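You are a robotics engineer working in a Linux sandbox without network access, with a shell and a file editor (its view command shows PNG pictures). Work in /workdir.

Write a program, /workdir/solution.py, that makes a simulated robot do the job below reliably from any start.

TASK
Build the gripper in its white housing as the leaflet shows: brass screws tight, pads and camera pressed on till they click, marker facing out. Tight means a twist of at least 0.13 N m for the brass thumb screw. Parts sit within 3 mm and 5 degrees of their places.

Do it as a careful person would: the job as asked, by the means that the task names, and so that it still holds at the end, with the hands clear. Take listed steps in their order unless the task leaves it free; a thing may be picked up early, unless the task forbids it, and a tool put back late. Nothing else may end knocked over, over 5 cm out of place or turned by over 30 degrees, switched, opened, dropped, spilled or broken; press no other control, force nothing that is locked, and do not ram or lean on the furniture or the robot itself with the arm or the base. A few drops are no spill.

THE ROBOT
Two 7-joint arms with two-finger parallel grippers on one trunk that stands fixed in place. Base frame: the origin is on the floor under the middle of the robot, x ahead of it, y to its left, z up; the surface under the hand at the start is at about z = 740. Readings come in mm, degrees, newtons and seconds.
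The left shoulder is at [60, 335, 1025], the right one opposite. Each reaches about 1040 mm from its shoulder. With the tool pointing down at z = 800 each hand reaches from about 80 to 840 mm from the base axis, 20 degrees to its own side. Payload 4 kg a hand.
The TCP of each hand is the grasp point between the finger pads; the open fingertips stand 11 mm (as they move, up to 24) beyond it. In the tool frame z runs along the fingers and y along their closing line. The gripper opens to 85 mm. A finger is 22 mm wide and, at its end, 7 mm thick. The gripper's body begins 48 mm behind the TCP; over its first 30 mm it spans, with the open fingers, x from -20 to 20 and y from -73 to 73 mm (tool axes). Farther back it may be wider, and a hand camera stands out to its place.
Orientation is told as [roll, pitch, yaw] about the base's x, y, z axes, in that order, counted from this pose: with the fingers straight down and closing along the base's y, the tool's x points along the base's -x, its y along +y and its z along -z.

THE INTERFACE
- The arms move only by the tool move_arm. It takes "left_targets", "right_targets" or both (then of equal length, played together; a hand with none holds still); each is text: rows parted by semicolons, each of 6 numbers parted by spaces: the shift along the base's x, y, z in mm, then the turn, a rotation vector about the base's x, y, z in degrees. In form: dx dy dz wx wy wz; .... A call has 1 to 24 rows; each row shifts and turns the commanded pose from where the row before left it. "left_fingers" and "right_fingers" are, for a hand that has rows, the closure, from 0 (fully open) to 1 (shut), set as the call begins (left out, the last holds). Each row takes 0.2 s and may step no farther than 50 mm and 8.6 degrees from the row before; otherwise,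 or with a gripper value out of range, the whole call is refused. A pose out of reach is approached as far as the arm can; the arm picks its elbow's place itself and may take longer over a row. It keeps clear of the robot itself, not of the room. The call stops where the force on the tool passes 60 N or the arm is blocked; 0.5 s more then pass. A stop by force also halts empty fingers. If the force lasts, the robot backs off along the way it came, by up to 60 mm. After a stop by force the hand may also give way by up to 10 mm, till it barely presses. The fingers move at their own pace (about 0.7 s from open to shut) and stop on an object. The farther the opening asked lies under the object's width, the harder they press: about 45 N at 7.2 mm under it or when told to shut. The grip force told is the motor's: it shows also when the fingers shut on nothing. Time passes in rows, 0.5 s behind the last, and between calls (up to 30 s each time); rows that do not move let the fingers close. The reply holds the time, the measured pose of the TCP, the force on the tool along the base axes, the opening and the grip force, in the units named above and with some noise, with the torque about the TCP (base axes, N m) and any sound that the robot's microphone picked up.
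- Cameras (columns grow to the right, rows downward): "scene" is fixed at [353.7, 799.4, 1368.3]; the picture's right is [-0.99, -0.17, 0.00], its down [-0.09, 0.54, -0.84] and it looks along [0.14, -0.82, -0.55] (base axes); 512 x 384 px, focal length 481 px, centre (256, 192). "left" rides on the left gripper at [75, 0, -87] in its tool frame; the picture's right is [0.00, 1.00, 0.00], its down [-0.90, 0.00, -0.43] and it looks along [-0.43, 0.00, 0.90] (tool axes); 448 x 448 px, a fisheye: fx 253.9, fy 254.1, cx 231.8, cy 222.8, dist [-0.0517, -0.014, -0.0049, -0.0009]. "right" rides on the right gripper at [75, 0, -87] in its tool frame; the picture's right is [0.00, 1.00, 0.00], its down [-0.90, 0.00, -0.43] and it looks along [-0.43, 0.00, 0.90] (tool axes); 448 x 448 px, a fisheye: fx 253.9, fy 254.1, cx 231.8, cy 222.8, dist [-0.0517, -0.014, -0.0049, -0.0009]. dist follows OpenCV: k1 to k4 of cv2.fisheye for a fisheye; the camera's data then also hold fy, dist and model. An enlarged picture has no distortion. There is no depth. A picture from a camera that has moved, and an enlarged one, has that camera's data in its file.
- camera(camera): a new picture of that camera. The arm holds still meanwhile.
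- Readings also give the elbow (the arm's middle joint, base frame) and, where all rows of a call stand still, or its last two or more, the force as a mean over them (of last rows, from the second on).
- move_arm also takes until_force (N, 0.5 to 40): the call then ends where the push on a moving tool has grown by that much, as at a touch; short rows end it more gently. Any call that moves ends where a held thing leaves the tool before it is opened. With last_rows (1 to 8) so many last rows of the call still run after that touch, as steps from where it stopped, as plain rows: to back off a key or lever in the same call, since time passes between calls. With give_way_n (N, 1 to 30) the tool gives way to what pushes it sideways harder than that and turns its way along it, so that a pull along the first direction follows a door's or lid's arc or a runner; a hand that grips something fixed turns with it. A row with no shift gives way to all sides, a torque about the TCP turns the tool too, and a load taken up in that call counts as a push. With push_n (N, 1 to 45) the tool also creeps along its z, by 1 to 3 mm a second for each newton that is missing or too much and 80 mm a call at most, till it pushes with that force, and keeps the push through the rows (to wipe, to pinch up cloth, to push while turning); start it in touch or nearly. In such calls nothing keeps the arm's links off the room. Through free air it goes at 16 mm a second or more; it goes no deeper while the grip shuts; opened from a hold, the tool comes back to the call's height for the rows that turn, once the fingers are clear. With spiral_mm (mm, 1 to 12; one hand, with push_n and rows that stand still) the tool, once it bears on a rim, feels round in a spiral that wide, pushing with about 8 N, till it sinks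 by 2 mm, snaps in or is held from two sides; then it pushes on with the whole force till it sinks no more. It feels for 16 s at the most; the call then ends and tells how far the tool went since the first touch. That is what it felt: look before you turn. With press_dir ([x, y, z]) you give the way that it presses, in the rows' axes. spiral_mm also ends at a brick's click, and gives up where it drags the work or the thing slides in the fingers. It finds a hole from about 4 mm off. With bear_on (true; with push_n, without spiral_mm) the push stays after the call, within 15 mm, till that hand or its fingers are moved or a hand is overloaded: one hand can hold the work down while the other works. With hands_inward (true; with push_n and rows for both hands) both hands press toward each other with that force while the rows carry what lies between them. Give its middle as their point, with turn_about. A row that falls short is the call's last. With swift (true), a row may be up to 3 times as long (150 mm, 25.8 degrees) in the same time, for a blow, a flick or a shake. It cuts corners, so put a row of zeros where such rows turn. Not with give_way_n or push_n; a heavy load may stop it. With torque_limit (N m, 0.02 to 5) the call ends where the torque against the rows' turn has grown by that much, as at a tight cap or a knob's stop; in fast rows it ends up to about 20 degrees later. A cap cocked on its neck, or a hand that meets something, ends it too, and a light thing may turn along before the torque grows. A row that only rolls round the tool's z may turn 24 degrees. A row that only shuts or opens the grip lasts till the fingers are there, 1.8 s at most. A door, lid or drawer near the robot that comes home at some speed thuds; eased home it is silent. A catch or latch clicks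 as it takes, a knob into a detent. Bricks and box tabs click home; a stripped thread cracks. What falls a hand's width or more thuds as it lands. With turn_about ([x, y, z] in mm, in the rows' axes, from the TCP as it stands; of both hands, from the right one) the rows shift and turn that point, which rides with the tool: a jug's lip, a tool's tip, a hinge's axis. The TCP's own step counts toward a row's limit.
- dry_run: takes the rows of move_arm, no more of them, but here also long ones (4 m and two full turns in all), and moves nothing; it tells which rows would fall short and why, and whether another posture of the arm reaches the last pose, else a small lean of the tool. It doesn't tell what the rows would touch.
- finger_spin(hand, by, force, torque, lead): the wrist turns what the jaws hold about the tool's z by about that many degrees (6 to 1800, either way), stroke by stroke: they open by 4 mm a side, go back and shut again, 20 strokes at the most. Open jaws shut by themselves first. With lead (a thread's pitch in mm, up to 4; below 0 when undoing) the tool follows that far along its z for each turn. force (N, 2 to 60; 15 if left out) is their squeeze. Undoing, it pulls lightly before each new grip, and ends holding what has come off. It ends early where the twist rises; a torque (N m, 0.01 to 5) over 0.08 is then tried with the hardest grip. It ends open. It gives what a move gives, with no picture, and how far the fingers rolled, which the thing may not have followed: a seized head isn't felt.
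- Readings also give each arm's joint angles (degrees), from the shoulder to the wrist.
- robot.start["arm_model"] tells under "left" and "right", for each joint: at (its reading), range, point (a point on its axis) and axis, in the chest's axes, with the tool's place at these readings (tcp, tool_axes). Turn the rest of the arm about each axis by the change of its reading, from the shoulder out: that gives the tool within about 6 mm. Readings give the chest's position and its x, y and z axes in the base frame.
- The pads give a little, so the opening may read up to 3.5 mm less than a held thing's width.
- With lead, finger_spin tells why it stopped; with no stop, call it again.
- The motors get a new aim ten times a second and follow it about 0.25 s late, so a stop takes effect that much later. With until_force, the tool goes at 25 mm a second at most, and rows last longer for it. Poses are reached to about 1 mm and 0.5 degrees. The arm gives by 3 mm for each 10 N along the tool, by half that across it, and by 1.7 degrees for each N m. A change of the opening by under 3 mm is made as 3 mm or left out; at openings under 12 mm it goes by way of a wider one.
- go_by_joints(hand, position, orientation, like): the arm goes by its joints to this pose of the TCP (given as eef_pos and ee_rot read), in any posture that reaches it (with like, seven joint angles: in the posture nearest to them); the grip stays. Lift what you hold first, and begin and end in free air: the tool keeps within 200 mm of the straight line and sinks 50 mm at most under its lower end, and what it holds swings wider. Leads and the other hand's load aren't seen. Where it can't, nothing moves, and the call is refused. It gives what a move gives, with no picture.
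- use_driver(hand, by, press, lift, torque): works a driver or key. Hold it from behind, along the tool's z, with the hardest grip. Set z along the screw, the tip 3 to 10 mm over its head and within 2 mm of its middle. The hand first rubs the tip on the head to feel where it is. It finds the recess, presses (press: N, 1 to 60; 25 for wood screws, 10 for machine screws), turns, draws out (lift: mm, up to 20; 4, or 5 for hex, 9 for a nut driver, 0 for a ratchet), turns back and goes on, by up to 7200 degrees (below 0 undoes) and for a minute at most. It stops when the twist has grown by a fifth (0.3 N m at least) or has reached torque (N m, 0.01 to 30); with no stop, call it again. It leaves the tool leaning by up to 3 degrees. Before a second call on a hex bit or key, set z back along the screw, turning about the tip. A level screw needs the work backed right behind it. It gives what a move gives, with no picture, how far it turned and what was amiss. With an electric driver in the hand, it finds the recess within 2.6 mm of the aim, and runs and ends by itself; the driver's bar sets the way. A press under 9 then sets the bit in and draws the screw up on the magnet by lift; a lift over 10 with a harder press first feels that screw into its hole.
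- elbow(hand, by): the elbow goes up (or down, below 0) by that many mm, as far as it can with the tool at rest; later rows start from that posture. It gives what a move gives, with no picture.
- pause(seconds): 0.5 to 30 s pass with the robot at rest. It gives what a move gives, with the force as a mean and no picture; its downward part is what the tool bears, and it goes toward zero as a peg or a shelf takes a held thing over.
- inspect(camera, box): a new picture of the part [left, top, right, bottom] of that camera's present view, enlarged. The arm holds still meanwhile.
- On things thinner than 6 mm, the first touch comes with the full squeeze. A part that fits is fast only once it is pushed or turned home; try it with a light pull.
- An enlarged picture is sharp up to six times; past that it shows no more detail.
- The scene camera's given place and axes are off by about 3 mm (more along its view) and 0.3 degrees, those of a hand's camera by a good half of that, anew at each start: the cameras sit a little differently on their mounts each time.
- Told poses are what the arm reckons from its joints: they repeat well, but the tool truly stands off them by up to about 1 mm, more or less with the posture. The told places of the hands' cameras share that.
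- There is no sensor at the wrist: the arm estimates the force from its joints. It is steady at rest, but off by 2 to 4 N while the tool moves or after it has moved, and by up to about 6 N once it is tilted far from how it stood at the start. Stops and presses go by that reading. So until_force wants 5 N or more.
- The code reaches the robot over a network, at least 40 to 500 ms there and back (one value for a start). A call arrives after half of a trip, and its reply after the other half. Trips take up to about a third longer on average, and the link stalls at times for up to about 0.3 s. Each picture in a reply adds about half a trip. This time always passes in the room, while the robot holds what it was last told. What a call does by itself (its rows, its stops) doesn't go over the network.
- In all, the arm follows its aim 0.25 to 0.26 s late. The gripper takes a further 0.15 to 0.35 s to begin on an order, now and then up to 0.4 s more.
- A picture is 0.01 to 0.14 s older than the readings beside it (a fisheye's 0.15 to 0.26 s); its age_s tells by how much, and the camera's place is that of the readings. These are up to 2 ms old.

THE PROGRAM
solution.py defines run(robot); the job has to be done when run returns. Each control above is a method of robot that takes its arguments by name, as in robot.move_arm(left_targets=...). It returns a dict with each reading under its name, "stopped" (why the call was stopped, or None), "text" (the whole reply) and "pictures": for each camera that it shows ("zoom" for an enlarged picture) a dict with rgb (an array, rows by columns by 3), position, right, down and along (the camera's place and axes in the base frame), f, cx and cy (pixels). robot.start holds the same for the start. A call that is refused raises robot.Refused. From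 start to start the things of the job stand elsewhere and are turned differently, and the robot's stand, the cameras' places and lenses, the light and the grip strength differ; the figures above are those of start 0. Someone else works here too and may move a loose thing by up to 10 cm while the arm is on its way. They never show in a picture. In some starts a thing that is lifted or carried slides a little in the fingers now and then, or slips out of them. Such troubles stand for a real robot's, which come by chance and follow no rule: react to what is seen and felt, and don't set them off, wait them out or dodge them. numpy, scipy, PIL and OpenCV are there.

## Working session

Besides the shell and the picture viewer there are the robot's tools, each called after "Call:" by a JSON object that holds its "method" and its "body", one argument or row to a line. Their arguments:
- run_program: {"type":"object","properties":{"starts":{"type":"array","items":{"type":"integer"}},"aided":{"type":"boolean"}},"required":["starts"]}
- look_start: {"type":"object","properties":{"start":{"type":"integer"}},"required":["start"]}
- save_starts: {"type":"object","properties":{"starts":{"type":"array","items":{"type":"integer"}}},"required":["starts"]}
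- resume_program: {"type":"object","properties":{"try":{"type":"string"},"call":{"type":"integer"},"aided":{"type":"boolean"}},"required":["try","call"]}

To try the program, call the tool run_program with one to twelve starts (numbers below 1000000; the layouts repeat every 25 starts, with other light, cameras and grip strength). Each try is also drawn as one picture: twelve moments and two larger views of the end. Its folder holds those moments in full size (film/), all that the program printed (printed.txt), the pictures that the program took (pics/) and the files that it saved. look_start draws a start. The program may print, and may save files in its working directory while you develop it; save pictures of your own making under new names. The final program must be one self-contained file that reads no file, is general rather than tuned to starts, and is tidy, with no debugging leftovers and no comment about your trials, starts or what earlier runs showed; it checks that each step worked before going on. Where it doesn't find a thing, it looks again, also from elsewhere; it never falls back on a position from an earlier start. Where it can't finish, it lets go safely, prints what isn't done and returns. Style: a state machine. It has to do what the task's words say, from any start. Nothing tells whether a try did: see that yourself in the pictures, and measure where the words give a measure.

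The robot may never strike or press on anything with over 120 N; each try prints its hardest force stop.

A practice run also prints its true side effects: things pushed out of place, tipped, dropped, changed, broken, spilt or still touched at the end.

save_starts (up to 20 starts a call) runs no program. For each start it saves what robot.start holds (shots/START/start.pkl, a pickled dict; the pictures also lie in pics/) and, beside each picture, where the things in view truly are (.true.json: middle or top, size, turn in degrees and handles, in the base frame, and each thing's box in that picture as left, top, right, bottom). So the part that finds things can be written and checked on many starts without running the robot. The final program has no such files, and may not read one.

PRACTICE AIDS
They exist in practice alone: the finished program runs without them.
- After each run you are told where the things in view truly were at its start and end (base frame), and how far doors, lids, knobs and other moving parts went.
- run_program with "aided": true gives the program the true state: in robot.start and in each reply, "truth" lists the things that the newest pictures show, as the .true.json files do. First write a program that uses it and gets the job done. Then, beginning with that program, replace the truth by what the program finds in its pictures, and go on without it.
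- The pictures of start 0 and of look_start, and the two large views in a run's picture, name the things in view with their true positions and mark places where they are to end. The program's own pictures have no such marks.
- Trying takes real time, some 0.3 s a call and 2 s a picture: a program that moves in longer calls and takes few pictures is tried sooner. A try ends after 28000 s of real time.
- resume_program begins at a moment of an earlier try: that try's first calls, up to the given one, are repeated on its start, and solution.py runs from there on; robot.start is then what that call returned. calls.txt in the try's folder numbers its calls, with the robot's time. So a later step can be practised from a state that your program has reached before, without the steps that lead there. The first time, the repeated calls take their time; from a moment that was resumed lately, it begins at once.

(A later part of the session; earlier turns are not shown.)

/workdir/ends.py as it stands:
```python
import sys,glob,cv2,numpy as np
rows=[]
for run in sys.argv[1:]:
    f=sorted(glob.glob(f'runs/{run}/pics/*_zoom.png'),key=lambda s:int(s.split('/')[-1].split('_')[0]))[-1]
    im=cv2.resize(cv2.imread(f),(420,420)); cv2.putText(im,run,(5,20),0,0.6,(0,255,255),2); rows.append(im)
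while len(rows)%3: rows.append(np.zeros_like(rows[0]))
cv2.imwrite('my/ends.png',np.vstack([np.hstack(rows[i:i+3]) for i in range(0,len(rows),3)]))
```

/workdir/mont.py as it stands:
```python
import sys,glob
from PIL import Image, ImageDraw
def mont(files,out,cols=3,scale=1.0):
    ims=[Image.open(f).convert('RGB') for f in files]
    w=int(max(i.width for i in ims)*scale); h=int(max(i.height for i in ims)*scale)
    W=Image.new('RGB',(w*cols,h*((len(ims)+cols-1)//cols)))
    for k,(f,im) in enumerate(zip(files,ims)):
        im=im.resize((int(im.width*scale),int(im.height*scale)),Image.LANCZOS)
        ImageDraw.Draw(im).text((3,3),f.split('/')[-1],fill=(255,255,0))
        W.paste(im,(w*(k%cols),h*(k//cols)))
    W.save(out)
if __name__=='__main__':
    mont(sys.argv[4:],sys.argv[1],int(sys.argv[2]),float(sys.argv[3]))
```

View /workdir/my/ends.png

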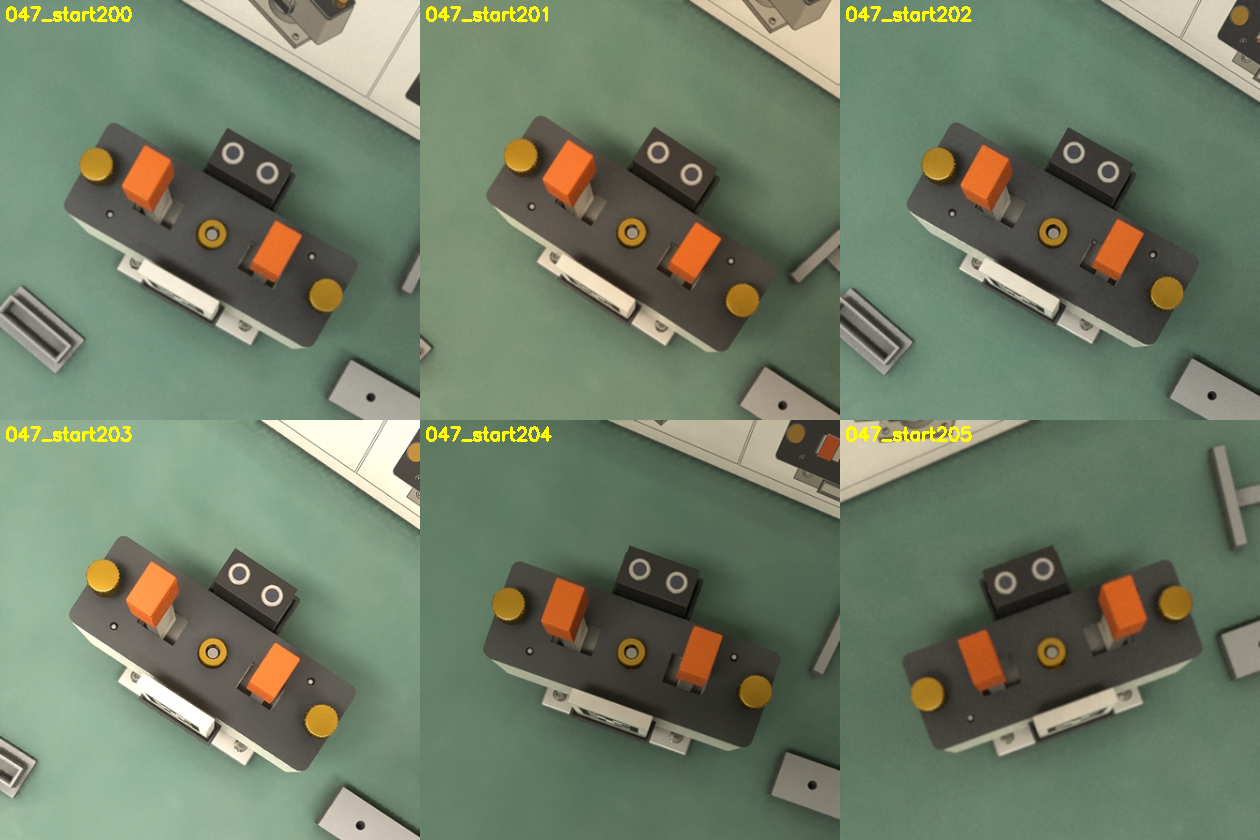

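Call:
{"method": "run_program", "body": {
  "starts": [206,207,208,209,210,211],
  "aided": false
}}

```text
start 206: the program ran to its end; ended at 1093 s after 606 calls; force stops 0; side effects: none; picture: runs/048_start206/film.png
truly, at the start (base frame, mm): gripper motor middle [468.0, -121.0, 764.0], turned 50.0 degrees; brass pinion middle [505.0, -33.0, 750.0], turned 96.0 degrees; toothed jaw middle [393.0, 62.0, 773.0], turned -85.0 degrees; toothed jaw middle [712.0, 152.0, 773.0], turned -120.0 degrees; gripper cover middle [679.0, -165.0, 754.0], turned -95.0 degrees; marker plate middle [504.0, 80.0, 774.0], turned -81.0 degrees; finger pad middle [624.0, 131.0, 751.0], turned 142.0 degrees; finger pad middle [475.0, -235.0, 751.0], turned 22.0 degrees; brass thumb screw middle [757.0, -48.0, 753.0], turned 74.0 degrees; brass thumb screw middle [749.0, -200.0, 753.0], turned 104.0 degrees; wrist camera middle [697.0, 242.0, 753.0], turned 112.0 degrees; cover screw holder middle [585.0, -150.0, 747.0], turned -90.0 degrees; black ring light middle [470.0, -437.0, 747.0], turned -90.0 degrees; cover rest middle [679.0, -165.0, 746.0], turned -95.0 degrees; glass window middle [610.0, -430.0, 747.0], turned -90.0 degrees; marker plate holder middle [504.0, 80.0, 747.0], turned -81.0 degrees
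truly, at the end (base frame, mm): gripper motor middle [615.0, 30.0, 800.0], turned 0.0 degrees; brass pinion middle [615.0, 30.0, 818.0], turned 122.0 degrees; toothed jaw middle [606.0, 38.0, 841.0], turned 90.0 degrees; toothed jaw middle [623.0, 21.0, 841.0], turned -90.0 degrees; gripper cover middle [615.0, 30.0, 821.0], turned -90.0 degrees; marker plate middle [579.0, 31.0, 814.0], turned -90.0 degrees; finger pad middle [615.0, 65.0, 867.0], turned -90.0 degrees; finger pad middle [615.0, -6.0, 867.0], turned 90.0 degrees; brass thumb screw middle [615.0, 102.0, 826.0], turned 108.0 degrees; brass thumb screw middle [615.0, -42.0, 826.0], turned 122.0 degrees; wrist camera middle [659.0, 30.0, 819.0], turned 90.0 degrees; marker plate holder middle [504.0, 80.0, 747.0], turned -81.0 degrees; blue camera body middle [367.0, -560.0, 761.0], turned -80.0 degrees; black ring light middle [470.0, -437.0, 747.0], turned -90.0 degrees; camera lens middle [365.0, -633.0, 758.0], turned -90.0 degrees; cover screw holder middle [585.0, -150.0, 747.0], turned -90.0 degrees
the pinion has been moved

start 207: the program ran to its end; ended at 1226 s after 580 calls; force stops 0; side effects: none; picture: runs/048_start207/film.png
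truly, at the start (base frame, mm): gripper motor middle [691.0, 102.0, 764.0], turned 80.0 degrees; brass pinion middle [708.0, -61.0, 750.0], turned 146.0 degrees; toothed jaw middle [559.0, 191.0, 773.0], turned 171.0 degrees; toothed jaw middle [479.0, 161.0, 773.0], turned 106.0 degrees; gripper cover middle [679.0, -194.0, 754.0], turned -83.0 degrees; marker plate middle [535.0, 4.0, 774.0], turned -93.0 degrees; finger pad middle [462.0, -26.0, 751.0], turned 65.0 degrees; finger pad middle [388.0, -66.0, 751.0], turned 65.0 degrees; brass thumb screw middle [480.0, -275.0, 753.0], turned 178.0 degrees; brass thumb screw middle [415.0, -272.0, 753.0], turned -13.0 degrees; wrist camera middle [673.0, 194.0, 753.0], turned 69.0 degrees; white home button middle [505.0, 355.0, 747.0], turned -90.0 degrees; marker plate holder middle [535.0, 4.0, 747.0], turned -93.0 degrees; marker tile middle [575.0, 385.0, 747.0], turned -78.0 degrees; cover screw holder middle [585.0, -200.0, 747.0], turned -90.0 degrees; black grip button middle [505.0, 415.0, 747.0], turned -90.0 degrees
truly, at the end (base frame, mm): gripper motor middle [615.0, -20.0, 800.0], turned 0.0 degrees; brass pinion middle [615.0, -20.0, 818.0], turned -178.0 degrees; toothed jaw middle [624.0, -28.0, 841.0], turned -90.0 degrees; toothed jaw middle [607.0, -12.0, 841.0], turned 90.0 degrees; gripper cover middle [615.0, -20.0, 821.0], turned -90.0 degrees; marker plate middle [579.0, -19.0, 814.0], turned -90.0 degrees; finger pad middle [615.0, 15.0, 867.0], turned 90.0 degrees; finger pad middle [615.0, -55.0, 867.0], turned 90.0 degrees; brass thumb screw middle [615.0, -92.0, 826.0], turned -165.0 degrees; brass thumb screw middle [615.0, 52.0, 826.0], turned -39.0 degrees; wrist camera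 middle [659.0, -20.0, 819.0], turned 90.0 degrees; marker plate holder middle [535.0, 4.0, 747.0], turned -93.0 degrees; black ring light middle [470.0, -487.0, 747.0], turned -90.0 degrees; blue camera body middle [367.0, -610.0, 761.0], turned -80.0 degrees; camera lens middle [365.0, -683.0, 758.0], turned -90.0 degrees; cover screw holder middle [585.0, -200.0, 747.0], turned -90.0 degrees

start 208: the program ran to its end; ended at 1134 s after 576 calls; force stops 0; side effects: none; picture: runs/048_start208/film.png
truly, at the start (base frame, mm): gripper motor middle [512.0, -69.0, 764.0], turned 86.0 degrees; brass pinion middle [527.0, 13.0, 750.0], turned 55.0 degrees; toothed jaw middle [818.0, 323.0, 773.0], turned 134.0 degrees; toothed jaw middle [368.0, 182.0, 773.0], turned -146.0 degrees; gripper cover middle [687.0, -166.0, 754.0], turned -88.0 degrees; marker plate middle [493.0, 122.0, 774.0], turned -97.0 degrees; finger pad middle [706.0, 2.0, 751.0], turned -158.0 degrees; finger pad middle [465.0, -23.0, 751.0], turned 129.0 degrees; brass thumb screw middle [569.0, 137.0, 753.0], turned 67.0 degrees; brass thumb screw middle [495.0, -189.0, 753.0], turned -70.0 degrees; wrist camera middle [597.0, 227.0, 753.0], turned -71.0 degrees; cover screw holder middle [585.0, -150.0, 747.0], turned -90.0 degrees; cover rest middle [687.0, -166.0, 746.0], turned -88.0 degrees; glass window middle [610.0, -430.0, 747.0], turned -90.0 degrees; black ring light middle [470.0, -437.0, 747.0], turned -90.0 degrees; marker plate holder middle [493.0, 122.0, 747.0], turned -97.0 degrees
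truly, at the end (base frame, mm): gripper motor middle [615.0, 31.0, 800.0], turned -180.0 degrees; brass pinion middle [615.0, 30.0, 818.0], turned 61.0 degrees; toothed jaw middle [607.0, 39.0, 841.0], turned 90.0 degrees; toothed jaw middle [624.0, 21.0, 841.0], turned -90.0 degrees; gripper cover middle [615.0, 30.0, 821.0], turned -90.0 degrees; marker plate middle [579.0, 30.0, 814.0], turned -90.0 degrees; finger pad middle [615.0, 66.0, 867.0], turned 90.0 degrees; finger pad middle [615.0, -6.0, 867.0], turned 90.0 degrees; brass thumb screw middle [615.0, 102.0, 826.0], turned 9.0 degrees; brass thumb screw middle [615.0, -42.0, 826.0], turned -51.0 degrees; wrist camera middle [659.0, 30.0, 819.0], turned -90.0 degrees; cover screw holder middle [585.0, -150.0, 747.0], turned -90.0 degrees; marker plate holder middle [493.0, 122.0, 747.0], turned -97.0 degrees; black grip button middle [505.0, 465.0, 747.0], turned -90.0 degrees; green run button middle [505.0, 525.0, 747.0], turned -90.0 degrees; white home button middle [505.0, 405.0, 747.0], turned -90.0 degrees

start 209: the program ran to its end; ended at 1141 s after 573 calls; force stops 0; side effects: none; picture: runs/048_start209/film.png
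truly, at the start (base frame, mm): gripper motor middle [699.0, 105.0, 764.0], turned 179.0 degrees; brass pinion middle [632.0, 89.0, 750.0], turned 91.0 degrees; toothed jaw middle [556.0, 178.0, 773.0], turned 49.0 degrees; toothed jaw middle [489.0, 267.0, 773.0], turned -63.0 degrees; gripper cover middle [689.0, -241.0, 754.0], turned -109.0 degrees; marker plate middle [466.0, 79.0, 774.0], turned -71.0 degrees; finger pad middle [399.0, -12.0, 751.0], turned 28.0 degrees; finger pad middle [521.0, -2.0, 751.0], turned 22.0 degrees; brass thumb screw middle [536.0, -310.0, 753.0], turned -63.0 degrees; brass thumb screw middle [512.0, -179.0, 753.0], turned -37.0 degrees; wrist camera middle [726.0, 2.0, 753.0], turned 140.0 degrees; cover screw holder middle [585.0, -200.0, 747.0], turned -90.0 degrees; marker plate holder middle [466.0, 79.0, 747.0], turned -71.0 degrees; black ring light middle [470.0, -487.0, 747.0], turned -90.0 degrees; cover rest middle [689.0, -241.0, 746.0], turned -109.0 degrees; glass window middle [610.0, -480.0, 747.0], turned -90.0 degrees
truly, at the end (base frame, mm): gripper motor middle [615.0, -20.0, 800.0], turned 90.0 degrees; brass pinion middle [615.0, -20.0, 818.0], turned 151.0 degrees; toothed jaw middle [607.0, -11.0, 841.0], turned 90.0 degrees; toothed jaw middle [624.0, -29.0, 841.0], turned -90.0 degrees; gripper cover middle [615.0, -20.0, 821.0], turned -90.0 degrees; marker plate middle [579.0, -19.0, 814.0], turned -90.0 degrees; finger pad middle [615.0, 16.0, 867.0], turned 90.0 degrees; finger pad middle [615.0, -56.0, 867.0], turned 90.0 degrees; brass thumb screw middle [615.0, -92.0, 826.0], turned -38.0 degrees; brass thumb screw middle [615.0, 52.0, 826.0], turned -85.0 degrees; wrist camera middle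 [659.0, -20.0, 819.0], turned 90.0 degrees; marker plate holder middle [466.0, 79.0, 747.0], turned -71.0 degrees; black ring light middle [470.0, -487.0, 747.0], turned -90.0 degrees; blue camera body middle [367.0, -610.0, 761.0], turned -80.0 degrees; camera lens middle [365.0, -683.0, 758.0], turned -90.0 degrees; cover screw holder middle [585.0, -200.0, 747.0], turned -90.0 degrees

start 210: the program ran to its end; ended at 1028 s after 567 calls; force stops 0; side effects: none; picture: runs/048_start210/film.png
truly, at the start (base frame, mm): gripper motor middle [766.0, 213.0, 764.0], turned -119.0 degrees; brass pinion middle [638.0, 228.0, 750.0], turned 48.0 degrees; toothed jaw middle [422.0, 97.0, 773.0], turned -144.0 degrees; toothed jaw middle [452.0, -42.0, 773.0], turned -63.0 degrees; gripper cover middle [685.0, -235.0, 754.0], turned -93.0 degrees; marker plate middle [556.0, 106.0, 774.0], turned -92.0 degrees; finger pad middle [541.0, -91.0, 751.0], turned -12.0 degrees; finger pad middle [519.0, 11.0, 751.0], turned 137.0 degrees; brass thumb screw middle [518.0, -258.0, 753.0], turned 179.0 degrees; brass thumb screw middle [494.0, -196.0, 753.0], turned 66.0 degrees; wrist camera middle [638.0, 107.0, 753.0], turned -1.0 degrees; marker plate holder middle [556.0, 106.0, 747.0], turned -92.0 degrees; white home button middle [505.0, 355.0, 747.0], turned -90.0 degrees; cover screw holder middle [585.0, -200.0, 747.0], turned -90.0 degrees; black grip button middle [505.0, 415.0, 747.0], turned -90.0 degrees; marker tile middle [575.0, 385.0, 747.0], turned -78.0 degrees
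truly, at the end (base frame, mm): gripper motor middle [615.0, -20.0, 800.0], turned -180.0 degrees; brass pinion middle [615.0, -20.0, 818.0], turned 31.0 degrees; toothed jaw middle [606.0, -11.0, 841.0], turned 90.0 degrees; toothed jaw middle [623.0, -29.0, 841.0], turned -90.0 degrees; gripper cover middle [615.0, -20.0, 821.0], turned -90.0 degrees; marker plate middle [579.0, -20.0, 814.0], turned -90.0 degrees; finger pad middle [615.0, 16.0, 867.0], turned -90.0 degrees; finger pad middle [615.0, -56.0, 867.0], turned 90.0 degrees; brass thumb screw middle [615.0, 52.0, 826.0], turned -163.0 degrees; brass thumb screw middle [615.0, -92.0, 826.0], turned 84.0 degrees; wrist camera middle [659.0, -20.0, 819.0], turned -90.0 degrees; cover screw holder middle [585.0, -200.0, 747.0], turned -90.0 degrees; green run button middle [505.0, 475.0, 747.0], turned -90.0 degrees; marker plate holder middle [556.0, 106.0, 747.0], turned -92.0 degrees; black grip button middle [505.0, 415.0, 747.0], turned -90.0 degrees; white home button middle [505.0, 355.0, 747.0], turned -90.0 degrees

start 211: the program ran to its end; ended at 1151 s after 577 calls; force stops 0; side effects: none; picture: runs/048_start211/film.png
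truly, at the start (base frame, mm): gripper motor middle [705.0, 191.0, 764.0], turned -99.0 degrees; brass pinion middle [408.0, 181.0, 750.0], turned 6.0 degrees; toothed jaw middle [611.0, 132.0, 773.0], turned -129.0 degrees; toothed jaw middle [742.0, 125.0, 773.0], turned 96.0 degrees; gripper cover middle [726.0, -141.0, 754.0], turned -95.0 degrees; marker plate middle [528.0, 12.0, 774.0], turned -109.0 degrees; finger pad middle [549.0, 160.0, 751.0], turned -151.0 degrees; finger pad middle [594.0, 38.0, 751.0], turned -127.0 degrees; brass thumb screw middle [714.0, -254.0, 753.0], turned 23.0 degrees; brass thumb screw middle [607.0, -252.0, 753.0], turned -146.0 degrees; wrist camera middle [704.0, 303.0, 753.0], turned -156.0 degrees; white home button middle [555.0, 405.0, 747.0], turned -90.0 degrees; black grip button middle [555.0, 465.0, 747.0], turned -90.0 degrees; marker tile middle [625.0, 435.0, 747.0], turned -78.0 degrees; marker plate holder middle [528.0, 12.0, 747.0], turned -109.0 degrees; cover screw holder middle [635.0, -150.0, 747.0], turned -90.0 degrees
truly, at the end (base frame, mm): gripper motor middle [665.0, 30.0, 800.0], turned -180.0 degrees; brass pinion middle [665.0, 30.0, 818.0], turned 0.0 degrees; toothed jaw middle [673.0, 21.0, 841.0], turned -90.0 degrees; toothed jaw middle [657.0, 39.0, 841.0], turned 90.0 degrees; gripper cover middle [665.0, 30.0, 821.0], turned -90.0 degrees; marker plate middle [629.0, 31.0, 814.0], turned -90.0 degrees; finger pad middle [665.0, 66.0, 867.0], turned -90.0 degrees; finger pad middle [665.0, -6.0, 867.0], turned -90.0 degrees; brass thumb screw middle [665.0, 102.0, 826.0], turned 12.0 degrees; brass thumb screw middle [665.0, -42.0, 826.0], turned -128.0 degrees; wrist camera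 middle [709.0, 30.0, 819.0], turned -90.0 degrees; marker plate holder middle [528.0, 12.0, 747.0], turned -109.0 degrees; blue camera body middle [417.0, -560.0, 761.0], turned -80.0 degrees; black ring light middle [519.0, -437.0, 747.0], turned -90.0 degrees; camera lens middle [415.0, -633.0, 758.0], turned -90.0 degrees; cover screw holder middle [635.0, -150.0, 747.0], turned -90.0 degrees
```

```bash
cd /workdir && for s in 206 207 208 209 210 211; do echo "== $s"; cat runs/048_start$s/printed.txt; done; python3 ends.py 048_start206 048_start207 048_start208 048_start209 048_start210 048_start211; ls runs/047_start204; head -5 runs/047_start204/calls.txt
```

```text
== 206
the pinion has been moved
== 207
== 208
== 209
== 210
== 211
calls.txt
film
film.png
pics
printed.txt
solution.py
1 4.5 s go_by_joints
2 7.6 s go_by_joints
3 10.6 s move_arm
4 11.8 s pause
5 12.1 s inspect
```

View /workdir/my/ends.png

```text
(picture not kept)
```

```bash
cd /workdir && sed -n 1630,2206p solution.py
```

```text
                    world.fixtures[MARKER_HOLDER] = T


def print_is_on_front(view, T, solids):
    """Whether the marker plate at T has its print on its -x face; a print has a black frame inside a white rim."""
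    face = np.sign(apply(inv(T), view.eye)[0])
    sides = [(k, along) for k in SIDES for along in np.linspace(-0.6, 0.6, 9)] + [(along, 1) for along in (-0.5, 0, 0.5)]
    frame, rim = (apply(T, [(4.2 * face, size * y, MARKER_MIDDLE + size * z) for y, z in sides])
                  for size in (MARKER_HALF - 2.5, MARKER_HALF + 2.5))
    seen = view.shows(frame, solids) & view.shows(rim, solids)
    if seen.sum() < 8:
        raise Trouble("the marker plate's face is not in sight")
    frame, rim = view.shades(frame[seen]), view.shades(rim[seen])
    return (np.median(frame / rim) < 0.6) == (face < 0)


# ----------------------------------------------------------------------------------------------
# The job, as a state machine: each state is a method that returns the next state.
# ----------------------------------------------------------------------------------------------

TILES = [(x, y) for y, xs in ((230, (-200, -45, 110)), (80, (110, -45, -200))) for x in xs]
SURVEYS = (180, 1.0, as_laid_out), (240, 1.25, as_fallen), (120, 1.1, as_fallen), (180, 0.8, as_propped)
ANCHORS = {PINION: MOTOR, SCREW: COVER, PAD: JAW}
MOST_TROUBLES, MOST_STEPS = 15, 300
STROKE = 110.0
SCREW_HOME = -5.5


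def corners(shape, T):
    return apply(T, list(itertools.product(*zip(shape.skin.min(axis=0), shape.skin.max(axis=0)))))


def sight(view, part, others):
    """The part's pose near where it is thought to be, and how well the view bears it out (about 0 to 2)."""
    kind = part.kind
    yaws = range(-8, 9, 2) if leeway(kind, part.pose)[5] > 1 else [0]
    starts = [nudged(part.pose, (0, 0, 0, 0, 0, yaw)) for yaw in yaws]
    results = []
    for half in (7, 1.5):
        score, T = scan(view, kind.shape, starts, table_grid(half, 0.5), others, grain=0.4)
        found = fit([view], kind.shape, T, T, leeway(kind, T), others, reach=1.0)
        results.append((found, score + found.support))
    found, worth = max(results, key=lambda result: result[1])
    return found, worth


def headroom(part, tool, opening):
    """How far the tool has to rise for its fingertips to stand above the part."""
    return part.kind.shape.heights(part.pose).max() - apply(tool, gripper_skin(round(opening)))[:, 2].min()


def stray(kind, A, B):
    """The farthest that any point of the part lies apart in these two poses."""
    return np.linalg.norm(apply(A, kind.shape.skin) - apply(B, kind.shape.skin), axis=1).max()


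class Job:
    def __init__(self, robot):
        self.robot = robot
        self.hands = [Hand(robot, "right"), Hand(robot, "left")]
        self.hand = self.hands[0]
        self.world = World()
        self.part = self.plan = None
        self.in_hand = None         # the held part's pose in the tool's frame
        self.goal = None            # the plan's goal, as the latest look has corrected it
        self.last_seen = None       # where a part that has gone astray was last known to be
        self.surveys = self.troubles = self.tries = 0
        self.given_up = False

    def run(self):
        state = self.prepare
        for step in itertools.count():
            try:
                state = state()
            except (Trouble, self.robot.Refused) as trouble:
                self.complain(trouble)
                state = None if self.given_up else self.recover if self.surveys else self.give_up
            if not state:
                return
            if (self.troubles > MOST_TROUBLES or step > MOST_STEPS) and not self.given_up:
                state = self.give_up

    def complain(self, trouble):
        print(trouble)
        self.troubles += 1

    # Getting to know the table

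    def prepare(self):
        for hand in self.hands:
            hand.go_home_by_joints()
        housing = find_housing(self.hands[0])
        for hand in self.hands:
            calibrate(hand, housing)
            hand.go(hand.home, 45.0)
            hand.go_home_by_joints()
        return self.survey

    def use(self, hand):
        """One hand works at a time, and the other waits at its home."""
        for other in self.hands:
            if other is not hand and norm(step_between(other.aim, other.home)) > 10:
                self.world.travel(other, other.home)
                other.go_home_by_joints()
        self.hand = hand
        self.untwist()
        return hand

    def untwist(self):
        """Where the arm has left its usual posture, takes it home and back into that."""
        hand = self.hand
        if hand.twisted:
            with contextlib.suppress(Trouble):
                self.world.travel(hand, hand.home, None if self.in_hand is None else self.part, self.in_hand)
            if hand.tool[2, 3] < 130:
                self.world.travel(hand, hand.within_reach(raised(hand.aim, 150 - hand.aim[2, 3])))
            hand.go_home_by_joints()

    def look_at(self, point, distance, margin, winding=180, lean=13, slant=0):
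        """A view from the nearer hand, from that distance or as much farther as there is room."""
        hand = self.use(min(self.hands, key=lambda one: norm(point - one.shoulder) - 60 * (one is self.hand)))
        skin, solids = gripper_skin(FULL_OPENING), self.world.solids()
        for distance in range(distance, distance + 200, 20):
            goal = hand.vantage(point, distance, winding, lean, slant)
            if gap(apply(goal, skin), solids) > 20:
                break
        else:
            goal = hand.vantage(point, 330)
        self.world.travel(hand, goal, opening=FULL_OPENING)
        return hand.look(point, margin)

    def look_down(self, x, y, winding):
        view = self.look_at(np.array([min(x, 130), y, TABLE + 18]), 310, 125, winding)
        self.world.mat.add(view)
        return view

    def survey(self):
        """Looks over the whole table, each time from other places."""
        if self.surveys == len(SURVEYS):
            print("not found:", ", ".join(kind.name for kind in self.world.missing()))
            return self.give_up
        winding, stretch, ways = SURVEYS[self.surveys]
        self.surveys += 1
        views = [self.look_down(x * stretch, side * y * stretch, winding) for side in SIDES for x, y in TILES]
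        if LEAFLET not in self.world.fixtures and (leaflet := find_leaflet(self.world.mat)) is not None:
            self.world.fixtures[LEAFLET] = leaflet
        self.review(views, ways)
        return self.survey if self.surveys == 1 and self.world.missing() else self.choose

    def review(self, views, ways):
        """Forgets the loose parts that the views show to be gone, and adds the missing ones that they show."""
        for part in [part for part in self.world.parts if not part.seated]:
            seen = verdict(views, part.kind, part.pose, self.world.solids(part), self.world.mat)
            if seen and seen[0] < good_merit(part.kind) - 0.08 and seen[2] < 0.6:
                self.world.parts.remove(part)
        find_parts(self.world, views, ways)

    def search(self):
        """Looks for a part round the place where it was last known to be."""
        x, y = self.last_seen[:2]
        count, views = len(self.world.missing()), []
        for dx, dy, winding in ((0, 0, 180), (-70, 0, 240), (0, 90, 120), (0, -90, 240), (70, 0, 120), (0, 0, 240)):
            views.append(self.look_down(x + dx, y + dy, winding))
            if len(views) > 1:
                self.review(views, as_fallen if len(views) < 6 else as_propped)
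                if len(self.world.missing()) < count:
                    self.part = self.world.parts[-1]
                    return self.examine
        return self.choose

    def examine(self):
        """Looks at a part from close by and from all sides, to tell how it lies."""
        part, world = self.part, self.world
        views = [self.look_at(part.middle, 190, part.kind.shape.radius + 22, *view)
                 for view in ((290, 0, 22), (180, 0, 22), (70, 0, 22), (180, 13, 0))]
        state = self.lose(self.last_seen if part.guessed else part.middle)
        known = len(world.parts)
        find_parts(world, views, as_propped)
        for found in world.parts[known:]:
            found.examined, found.guessed, found.failed = True, False, part.failed
        if part.kind in [found.kind for found in world.parts[known:]]:
            return self.choose
        self.complain(f"it is not clear how the {part.kind.name} lies")
        if part.guessed:
            world.mistaken.append(part)
        return self.choose if world.loose(part.kind) or self.last_seen is None else state

    def lose(self, where):
        self.world.parts.remove(self.part)
        self.part, self.in_hand, self.last_seen = None, None, where
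        return self.search

    # Fetching a part

    def choose(self):
        """The next part by the leaflet, and the hand and the grip for it."""
        world = self.world
        done = sum(part.fast for part in world.parts)
        if done == len(ORDER):
            return self.finish
        for part in world.parts:
            if part.seated and not part.fast:
                self.part, self.plan = part, world.plan(part, self.hands, [part.pose]) or self.plan
                return self.check
        kind = ORDER[done]
        if not world.loose(kind):
            return self.survey
        for self.part in world.loose(kind):
            if (self.part.guessed or self.part.failed or tilt_of(self.part.pose) > 1) and not self.part.examined:
                return self.examine
        planners = [world.plan_seating, world.plan_relay]
        hemmed_in = all(len(part.failed) > 1 for part in world.loose(kind))
        planners.insert(0 if hemmed_in else 2, world.plan_freeing)
        for planner in planners:
            options = [(plan, part) for part in world.loose(kind) if (plan := planner(part, self.hands))]
            if options:
                self.plan, self.part = min(options, key=lambda option: option[0].cost)
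                if self.plan.rough:
                    self.complain(f"there is no proper grip on the {kind.name} where it lies")
                return self.approach
        print(f"there is no way to take the {kind.name} to its place")
        return self.give_up

    def hover(self, tool, back, height, aside=(0,), opening=None):
        """Goes to a pose above this one from which the camera shows what lies under the fingers."""
        hand, solids = self.hand, self.world.solids()
        skin = gripper_skin(round(opening or hand.opening))
        for rise, side in itertools.product(range(height, height + 120, 10), aside):
            wanted = nudged(tool, shift(*(side * unit(tool[:2, 1]) - back * unit(tool[:2, 0])), rise))
            goal = hand.within_reach(wanted)
            if gap(apply(goal, skin), solids) > 12 and (len(aside) == 1 or norm(goal - wanted) < 15):
                return self.world.travel(hand, goal, opening=opening)
        raise Trouble("there is no room for a close look")

    def print_faces_out(self, T, tool):
        front = -75 * np.sign(tool[:2, 1] @ T[:2, 0])
        self.hover(tool, 35, 70, aside=(front, -front))
        view = self.hand.look(corners(MARKER.shape, T), 6)
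        return print_is_on_front(view, T, self.world.solids(self.part))

    def approach(self):
        """Looks at the part from close by; someone may have moved it."""
        part, plan, kind = self.part, self.plan, self.part.kind
        hand = self.use(plan.hand)
        self.hover(part.pose @ plan.grip, 35, 50, opening=plan.open_to_take)
        found, worth = sight(hand.look(corners(kind.shape, part.pose), 14), part, self.world.solids(part))
        if worth < 0.8:
            self.complain(f"the {kind.name} is not where it was")
            return self.lose(part.middle)
        if worth < 1.35 and not part.examined:
            self.complain(f"the {kind.name} does not look as it should")
            return self.examine
        moved = stray(kind, part.pose, found.pose)
        part.pose = found.pose
        if moved > 4:
            return self.choose
        if kind is MARKER and tilt_of(part.pose) < 20 and not self.print_faces_out(part.pose, part.pose @ plan.grip):
            part.pose = part.pose @ flat(0, 0, 0, 180)
            self.complain("the marker's print is on its other face")
            return self.choose
        return self.grasp

    def grasp(self):
        hand, part, plan, kind = self.hand, self.part, self.plan, self.part.kind
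        take, others = part.pose @ plan.grip, self.world.solids(part)
        opening = plan.open_to_take if on_table(kind, part.pose) else plan.open_to_leave
        *aside, above = way_out(take, plan.detour, headroom(part, take, opening) + 6)
        self.world.travel(hand, above, opening=opening)
        found, worth = sight(hand.look(corners(kind.shape, part.pose), 14), part, others)
        if found.count > 40 and (worth < 0.8 or worth > 1.3 and stray(kind, part.pose, found.pose) > 4):
            hand.rise(30)
            self.complain(f"the {kind.name} has been moved")
            return self.lose(part.middle)
        for goal in aside + [take]:
            hand.go(goal, 4.0, until_force=7)
        hand.set_opening(0)
        part.examined = False
        if not self.grips_part():
            raise Trouble(f"the {kind.name} is not between the fingers")
        view = hand.look(corners(kind.shape, part.pose), 4)
        found = fit([view], kind.shape, part.pose, part.pose, (1, 1, 0.15, 0.3, 0.3, 2), others, reach=1.2)
        self.in_hand, self.tries = inv(view.tool) @ found.pose, 0
        return self.carry

    def grips_part(self):
        least = 3 if self.plan.rough else self.plan.width - 4
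        return least < self.hand.opening < self.plan.width + (6 if self.plan.rough else 2)

    def tool_for(self, T, height=None):
        """The tool pose that puts the held part at T, or straight above it."""
        return (T if height is None else raised(T, height - T[2, 3])) @ inv(self.in_hand)

    @property
    def held(self):
        return self.hand.tool @ self.in_hand

    def carry(self):
        hand, part, plan = self.hand, self.part, self.plan
        for goal in way_out(hand.aim, plan.detour, max(clear_height(part.kind, part.pose) - part.pose[2, 3], 10)):
            hand.go(goal, 6.0)
        return self.bring

    def bring(self):
        """Takes the held part to above its goal, with room under it in case it slides."""
        height = clear_height(self.part.kind, self.plan.goal) + SAG
        self.world.travel(self.hand, self.tool_for(self.plan.goal, height), self.part, self.in_hand)
        return self.align

    # Putting it in

    def follow_slide(self):
        """Looks at the part in the fingers, and takes into account how it has slid: mostly straight down."""
        hand, kind = self.hand, self.part.kind
        view = hand.look(corners(kind.shape, self.held), 8)
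        before, axes = view.tool @ self.in_hand, view.tool[:3, :3]
        spin = 3 if self.plan.width < 20 and kind in (MOTOR, PINION) else 0.1
        _, T = scan(view, kind.shape, [before], grid((0, 1), (0, 1), (9, 0.25)) - 6 * UP, grain=0.3)
        found, slid = (fit([view], kind.shape, start, before, (0.02, 0.02, 3, 0.05, 0.05, spin), reach=0.8)
                       for start in (before, T))
        if slid.support > max(found.support, 0.25):
            found = slid
        starts = [view.tool @ pose(rotation=turn(y=angle)) @ self.in_hand for angle in np.arange(-15, 15.1, 1.5)]
        _, T = scan(view, kind.shape, starts, (grid((8, 0.5), (0, 1), (10, 0.5)) + 4 * UP) @ axes.T, grain=0.3)
        free = fit([view], kind.shape, T, before, (3, 0.4, 3, 0.4, 3, 0.6), axes=axes, reach=1.0)
        if free.support > found.support + 0.15 and (kind.shape.radius > 25 or found.support < 0.28):
            found = free
        self.in_hand = inv(view.tool) @ found.pose

    def sight_seat(self, T, anchor, load=NOTHING):
        """The pose T, corrected by a look at what it sits on: the seated part 'anchor', or else the housing."""
        kind = self.part.kind
        view = self.hand.look((*T[:2, 3], kind.mouth if kind is PAD else min(kind.mouth, 0)), 45)
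        shape, place = (anchor.kind.shape, anchor.pose) if anchor else (HOUSING, ORIGIN)
        others = joined([load, self.world.solids(self.part, anchor or HOUSING)])
        found = fit([view], shape, place, place, (0.7, 0.7, 0.1, 0.03, 0.03, 0.2), others, reach=1.2)
        return found.pose @ inv(place) @ T if found.count > 35 and found.support > 0.55 else T

    def align(self):
        """Checks how the part lies in the fingers, and where its seat is from here."""
        hand, plan, kind = self.hand, self.plan, self.part.kind
        hand.rest()
        if not self.grips_part():
            raise Trouble(f"the {kind.name} has slipped")
        if not plan.rough:
            self.follow_slide()
        hand.go(self.tool_for(plan.goal, clear_height(kind, plan.goal)), 5.0)
        self.goal = plan.goal
        if on_table(kind, plan.goal):
            return self.set_down
        anchor = min(self.world.seated(ANCHORS.get(kind)), default=None,
                     key=lambda other: norm(other.pose[:2, 3] - plan.goal[:2, 3]))
        self.goal = self.sight_seat(plan.goal, anchor, placed(kind.shape.solids, self.held))
        return self.insert

    def shortfall(self):
        return self.held[2, 3] - self.goal[2, 3]

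    def insert(self):
        """Lowers the part into its seat; where it catches, feels round for the way in (a pad would drag its jaw)."""
        hand, kind = self.hand, self.part.kind
        hand.snapped = False
        if kind is JAW:
            for other in self.world.seated(JAW):
                other.fast = False      # the pinion may carry it along
        hand.go(self.tool_for(self.goal, kind.mouth + 3), 5.0, until_force=7)
        hand.lower(self.shortfall() + 3)
        if kind is PAD and kind.slack < self.shortfall() < kind.mouth - self.goal[2, 3] - 2:
            hand.lower(self.shortfall() + 5, force=12)
        while (before := self.shortfall()) > kind.slack:
            if kind is not PAD:
                hand.push(10, spiral_mm=3)
            if self.shortfall() > max(before - 1.5, kind.slack):
                raise Trouble(f"the {kind.name} does not go in")
        if kind is JAW and abs(dragged := self.goal[1, 3] - self.held[1, 3]) > 0.8:
            hand.play([shift(y=dragged / 4)] * 4)
        return self.release

    def set_down(self):
        self.hand.go(self.tool_for(self.goal, self.goal[2, 3] + 12), 4.0, until_force=7)
        self.hand.lower(22)
        return self.release

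    def release(self):
        hand, part, plan = self.hand, self.part, self.plan
        part.pose, part.seated, self.in_hand = plan.goal, not on_table(part.kind, plan.goal), None
        pressing = hand.force[2] > 7
        hand.set_opening(plan.open_to_leave)
        if pressing:
            hand.ease_off()
        hand.rise(headroom(part, hand.aim, hand.opening) + 12)
        if plan.rough:
            part.failed.clear()
            return self.examine
        if not part.seated:
            return self.choose
        if 180 - tilt_of(plan.grip) > part.kind.lean + 1:
            self.plan = self.world.plan(part, self.hands, [part.pose]) or plan
        return self.check

    def check(self):
        """Looks whether the part sits in its place."""
        hand, part, kind = self.use(self.plan.hand), self.part, self.part.kind
        self.hover(part.pose @ self.plan.grip, 25, 45)
        view = hand.look(corners(kind.shape, part.pose), 14)
        others = self.world.solids(part)
        found, worth = sight(view, part, others)
        off = step_between(part.pose, found.pose)
        if worth < 1.05:
            self.complain(f"the {kind.name} is not seen in its place")
            return self.lose(part.middle)
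        if kind is PAD and abs(off[0]) < 1.5 < abs(off[1]) < 4.5 and self.tries < 3:
            self.goal = found.pose
            return self.slide_back
        if norm(off[:2]) > 2.4 or (kind.period > 30 and abs(off[5]) > 4.5):
            _, T = scan(view, kind.shape, [part.pose], grid((1, 0.5), (1, 0.5), (8, 0.5)) + 8 * UP, others, grain=0.4)
            high = fit([view], kind.shape, T, T, (1, 1, 1, 2, 2, 3), others, reach=1.2)
            part.pose, part.seated = max(found, high, key=lambda one: one.support).pose, False
            self.complain(f"the {kind.name} sits badly")
            return self.choose
        if kind is MARKER and not self.print_faces_out(part.pose, part.pose @ self.plan.grip):
            part.pose, part.seated = part.pose @ flat(0, 0, 0, 180), False
            self.complain("the marker faces inward")
            return self.choose
        if kind is SCREW:
            return self.tighten
        if kind in (PAD, CAMERA) and not hand.snapped:
            return self.press
        part.fast = True
        return self.choose

    def slide_back(self):
        """A pad has gone along the slot with its jaw: takes it by its sides and moves both back."""
        hand, part, plan = self.hand, self.part, self.plan
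        self.tries += 1
        take = self.goal @ plan.grip
        self.world.travel(hand, raised(take, 30), opening=plan.open_to_leave)
        hand.go(take, 4.0, until_force=7)
        hand.set_opening(0)
        hand.go(nudged(take, shift(y=part.pose[1, 3] - self.goal[1, 3])), 0.5)
        hand.set_opening(plan.open_to_leave)
        hand.rise(30)
        return self.check

    # Making it fast

    def touch_top(self, rotation, opening):
        """Sets the fingertips down on the seated part, and tells at what height they touch it."""
        hand, part = self.hand, self.part
        tip = (-11 * np.clip(rotation[2, 0] / 0.05, -1, 1), 0, tip_reach(opening))
        top = pose(part.pose[:3, 3] + part.kind.height * UP - rotation @ tip, rotation)
        self.world.travel(hand, raised(top, 14))
        hand.set_opening(opening)
        hand.go(raised(top, 7), 5.0)
        hand.lower(16)
        return apply(hand.tool, tip)[2]

    def press(self):
        """Presses with the fingertips, on the camera to either side of its lenses, until the part clicks."""
        hand, part, kind = self.hand, self.part, self.part.kind
        top = self.touch_top((part.pose @ self.plan.grip)[:3, :3], 35 if kind is CAMERA else 0)
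        if not -3 < top - part.pose[2, 3] - kind.height < kind.slack + 4:
            raise Trouble(f"the fingertips don't rest on the {kind.name}")
        for force in (20, 28, 36):
            hand.push(force)
            if hand.snapped:
                break
        hand.ease_off()
        hand.rise(12)
        if not hand.snapped:
            raise Trouble(f"the {kind.name} has not clicked")
        return self.check

    def tighten(self):
        """Runs the screw down in strokes that stay clear of the jaw's post, and tries the twist."""
        part = self.part
        middles = [pose((*part.pose[:2, 3], 11.5 + tip_reach(18)), tool_rotation(yaw)) for yaw in (90, 270)]
        options = [(hand, [T @ flat(0, 0, 0, k * STROKE / 2) for k in SIDES]) for hand in self.hands for T in middles]
        hand, (start, end) = min(options, key=lambda option: option[0].strain(np.array(option[1])).max())
        if np.isinf(hand.strain(np.array([start, end])).max()):
            print("the screw can't be reached from straight above")
            return self.give_up
        self.use(hand)
        self.world.travel(hand, hand.within_reach(raised(start, 24)), opening=27)
        hand.go(start, 4.0, until_force=7)
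        forward = np.array([0, 0, -1.0, 0, 0, -STROKE]) / 5
        for strokes in (22, 3, 3, 4, 6):
            for _ in range(strokes):
                hand.play([STILL] * 4 + [forward] * 5, 0)
                if abs(hand.opening - 17.5) > 2.5:
                    raise Trouble("the screw's head is not between the fingers")
                hand.play([STILL] * 4 + [-forward] * 5, 25)
            hand.go(start @ flat(0, 0, 0, 30))
            reply = hand.call("finger_spin", hand=hand.side, by=40, force=60, torque=0.14)
            hand.aim = hand.tool.copy()
            hand.go(start, opening=25)
            if "rose to the torque" in reply["text"]:
                break
        else:
            raise Trouble("the screw does not get tight")
        hand.rise(24)
        top = self.touch_top(start[:3, :3], 0)
        hand.rise(12)
        if top > SCREW_HOME + SCREW.height + 2.5:
            raise Trouble("the screw is not all the way down")
        part.pose, part.fast = raised(part.pose, SCREW_HOME - part.pose[2, 3]), True
        return self.choose

    # When a step has gone wrong, and at the end

    def get_clear(self):
        hand = self.hand
        hand.rest()
        if hand.force[2] > 7:
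            hand.ease_off()
        hand.aim = hand.tool.copy()

    def lift_held(self):
        self.hand.rise(np.clip(clear_height(self.part.kind, self.plan.goal) - self.held[2, 3], 10, 75))

    def recover(self):
        """Backs off from whatever went wrong, and picks the job up again from what the hand has."""
        hand, part, plan = self.hand, self.part, self.plan
        self.get_clear()
        self.tries += 1
        if self.in_hand is not None and self.grips_part():
            self.lift_held()
            if self.tries % 3 == 0 and (place := self.world.place_to_put(part, hand, self.in_hand)) is not None:
                part.failed.append(plan)
                plan.goal = place
            self.untwist()
            return self.bring
        if self.in_hand is not None:
            where = apply(self.held, part.kind.shape.middle)
            if norm(self.held[:2, 3] - plan.goal[:2, 3]) < 6:
                return self.release
            hand.rise(30)
            return self.lose(where)
        if hand.squeeze > 2:
            hand.set_opening(hand.opening + 8)
        with contextlib.suppress(Trouble):
            hand.rise(40)
        if part and plan and not part.seated:
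            part.failed.append(plan)
        return self.check if part and part.seated and not part.fast else self.choose

    def give_up(self):
        """Puts down what is held, draws the hands back and tells what is left to do."""
        self.given_up = True
        done = sum(part.fast for part in self.world.parts)
        print("not done:", ", ".join(kind.name for kind in ORDER[done:]))
        hand = self.hand
        self.get_clear()
        if self.in_hand is not None and self.grips_part():
            self.lift_held()
            if (place := self.world.place_to_put(self.part, hand, self.in_hand)) is not None:
                self.world.travel(hand, raised(self.tool_for(place), 12), self.part, self.in_hand)
            hand.lower(self.part.kind.shape.heights(self.held).min() - TABLE + 3)
        hand.set_opening(min(hand.opening + 8, FULL_OPENING))
        hand.rise(50)
        return self.withdraw if self.surveys else None

    def withdraw(self):
        for hand in self.hands:
            self.world.travel(hand, hand.home)

    def finish(self):
        """Draws the hand well back, and from there looks whether the last parts are still in their places."""
        views = [self.look_at(np.zeros(3), 330, 105, winding, 25) for winding in (110, 250, 180)]
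        for part in self.world.parts:
            if part.kind in (SCREW, PAD, CAMERA, MARKER):
                others = self.world.solids(part)
                if max(merit(view, part.kind, part.pose, others)[0] for view in views) < 0.45:
                    print(f"not done: the {part.kind.name} has left its place")


def run(robot):
    Job(robot).run()
```

```bash
cd /workdir && for s in 202 204; do echo "== $s"; grep -v "s \(go_by_joints\|move_arm\|pause\|inspect\|camera\)$" runs/047_start$s/calls.txt | head -20; ls runs/047_start$s/pics | wc -l; done; ls runs/047_start204/pics | head -8; cat mv.py | head -30; grep -h -i "torque" runs/045_start151/printed.txt | cut -c1-400 | head -6
```

```text
== 202
347 725.4 s finger_spin
433 954.8 s finger_spin
224
== 204
321 661.2 s finger_spin
405 895.3 s finger_spin
232
000_left.json
000_left.png
000_right.json
000_right.png
000_scene.json
000_scene.png
006_zoom.json
006_zoom.png
"""mv.py run cols scale n1 n2 ... : montage of overlays (or raw zoom pictures with an r prefix)"""
import sys,pickle,os,cv2
from mont import mont
run=sys.argv[1]; R=None; F=[]
for a in sys.argv[4:]:
    f=f'runs/{run}/ov/{int(a.lstrip("r")):03d}.jpg'
    if a[0]=='r' or not os.path.exists(f):
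        R=R or pickle.load(open(f'runs/{run}/rec.pkl','rb')); n=int(a.lstrip('r')); f=f'my/r{n}.png'
        cv2.imwrite(f,cv2.resize(R[1][n-1-R[2]][2]['pictures']['zoom']['rgb'],None,fx=2,fy=2,interpolation=cv2.INTER_CUBIC)[...,::-1])
    F.append(f)
mont(F,'my/m.png',int(sys.argv[2]),float(sys.argv[3]))
```

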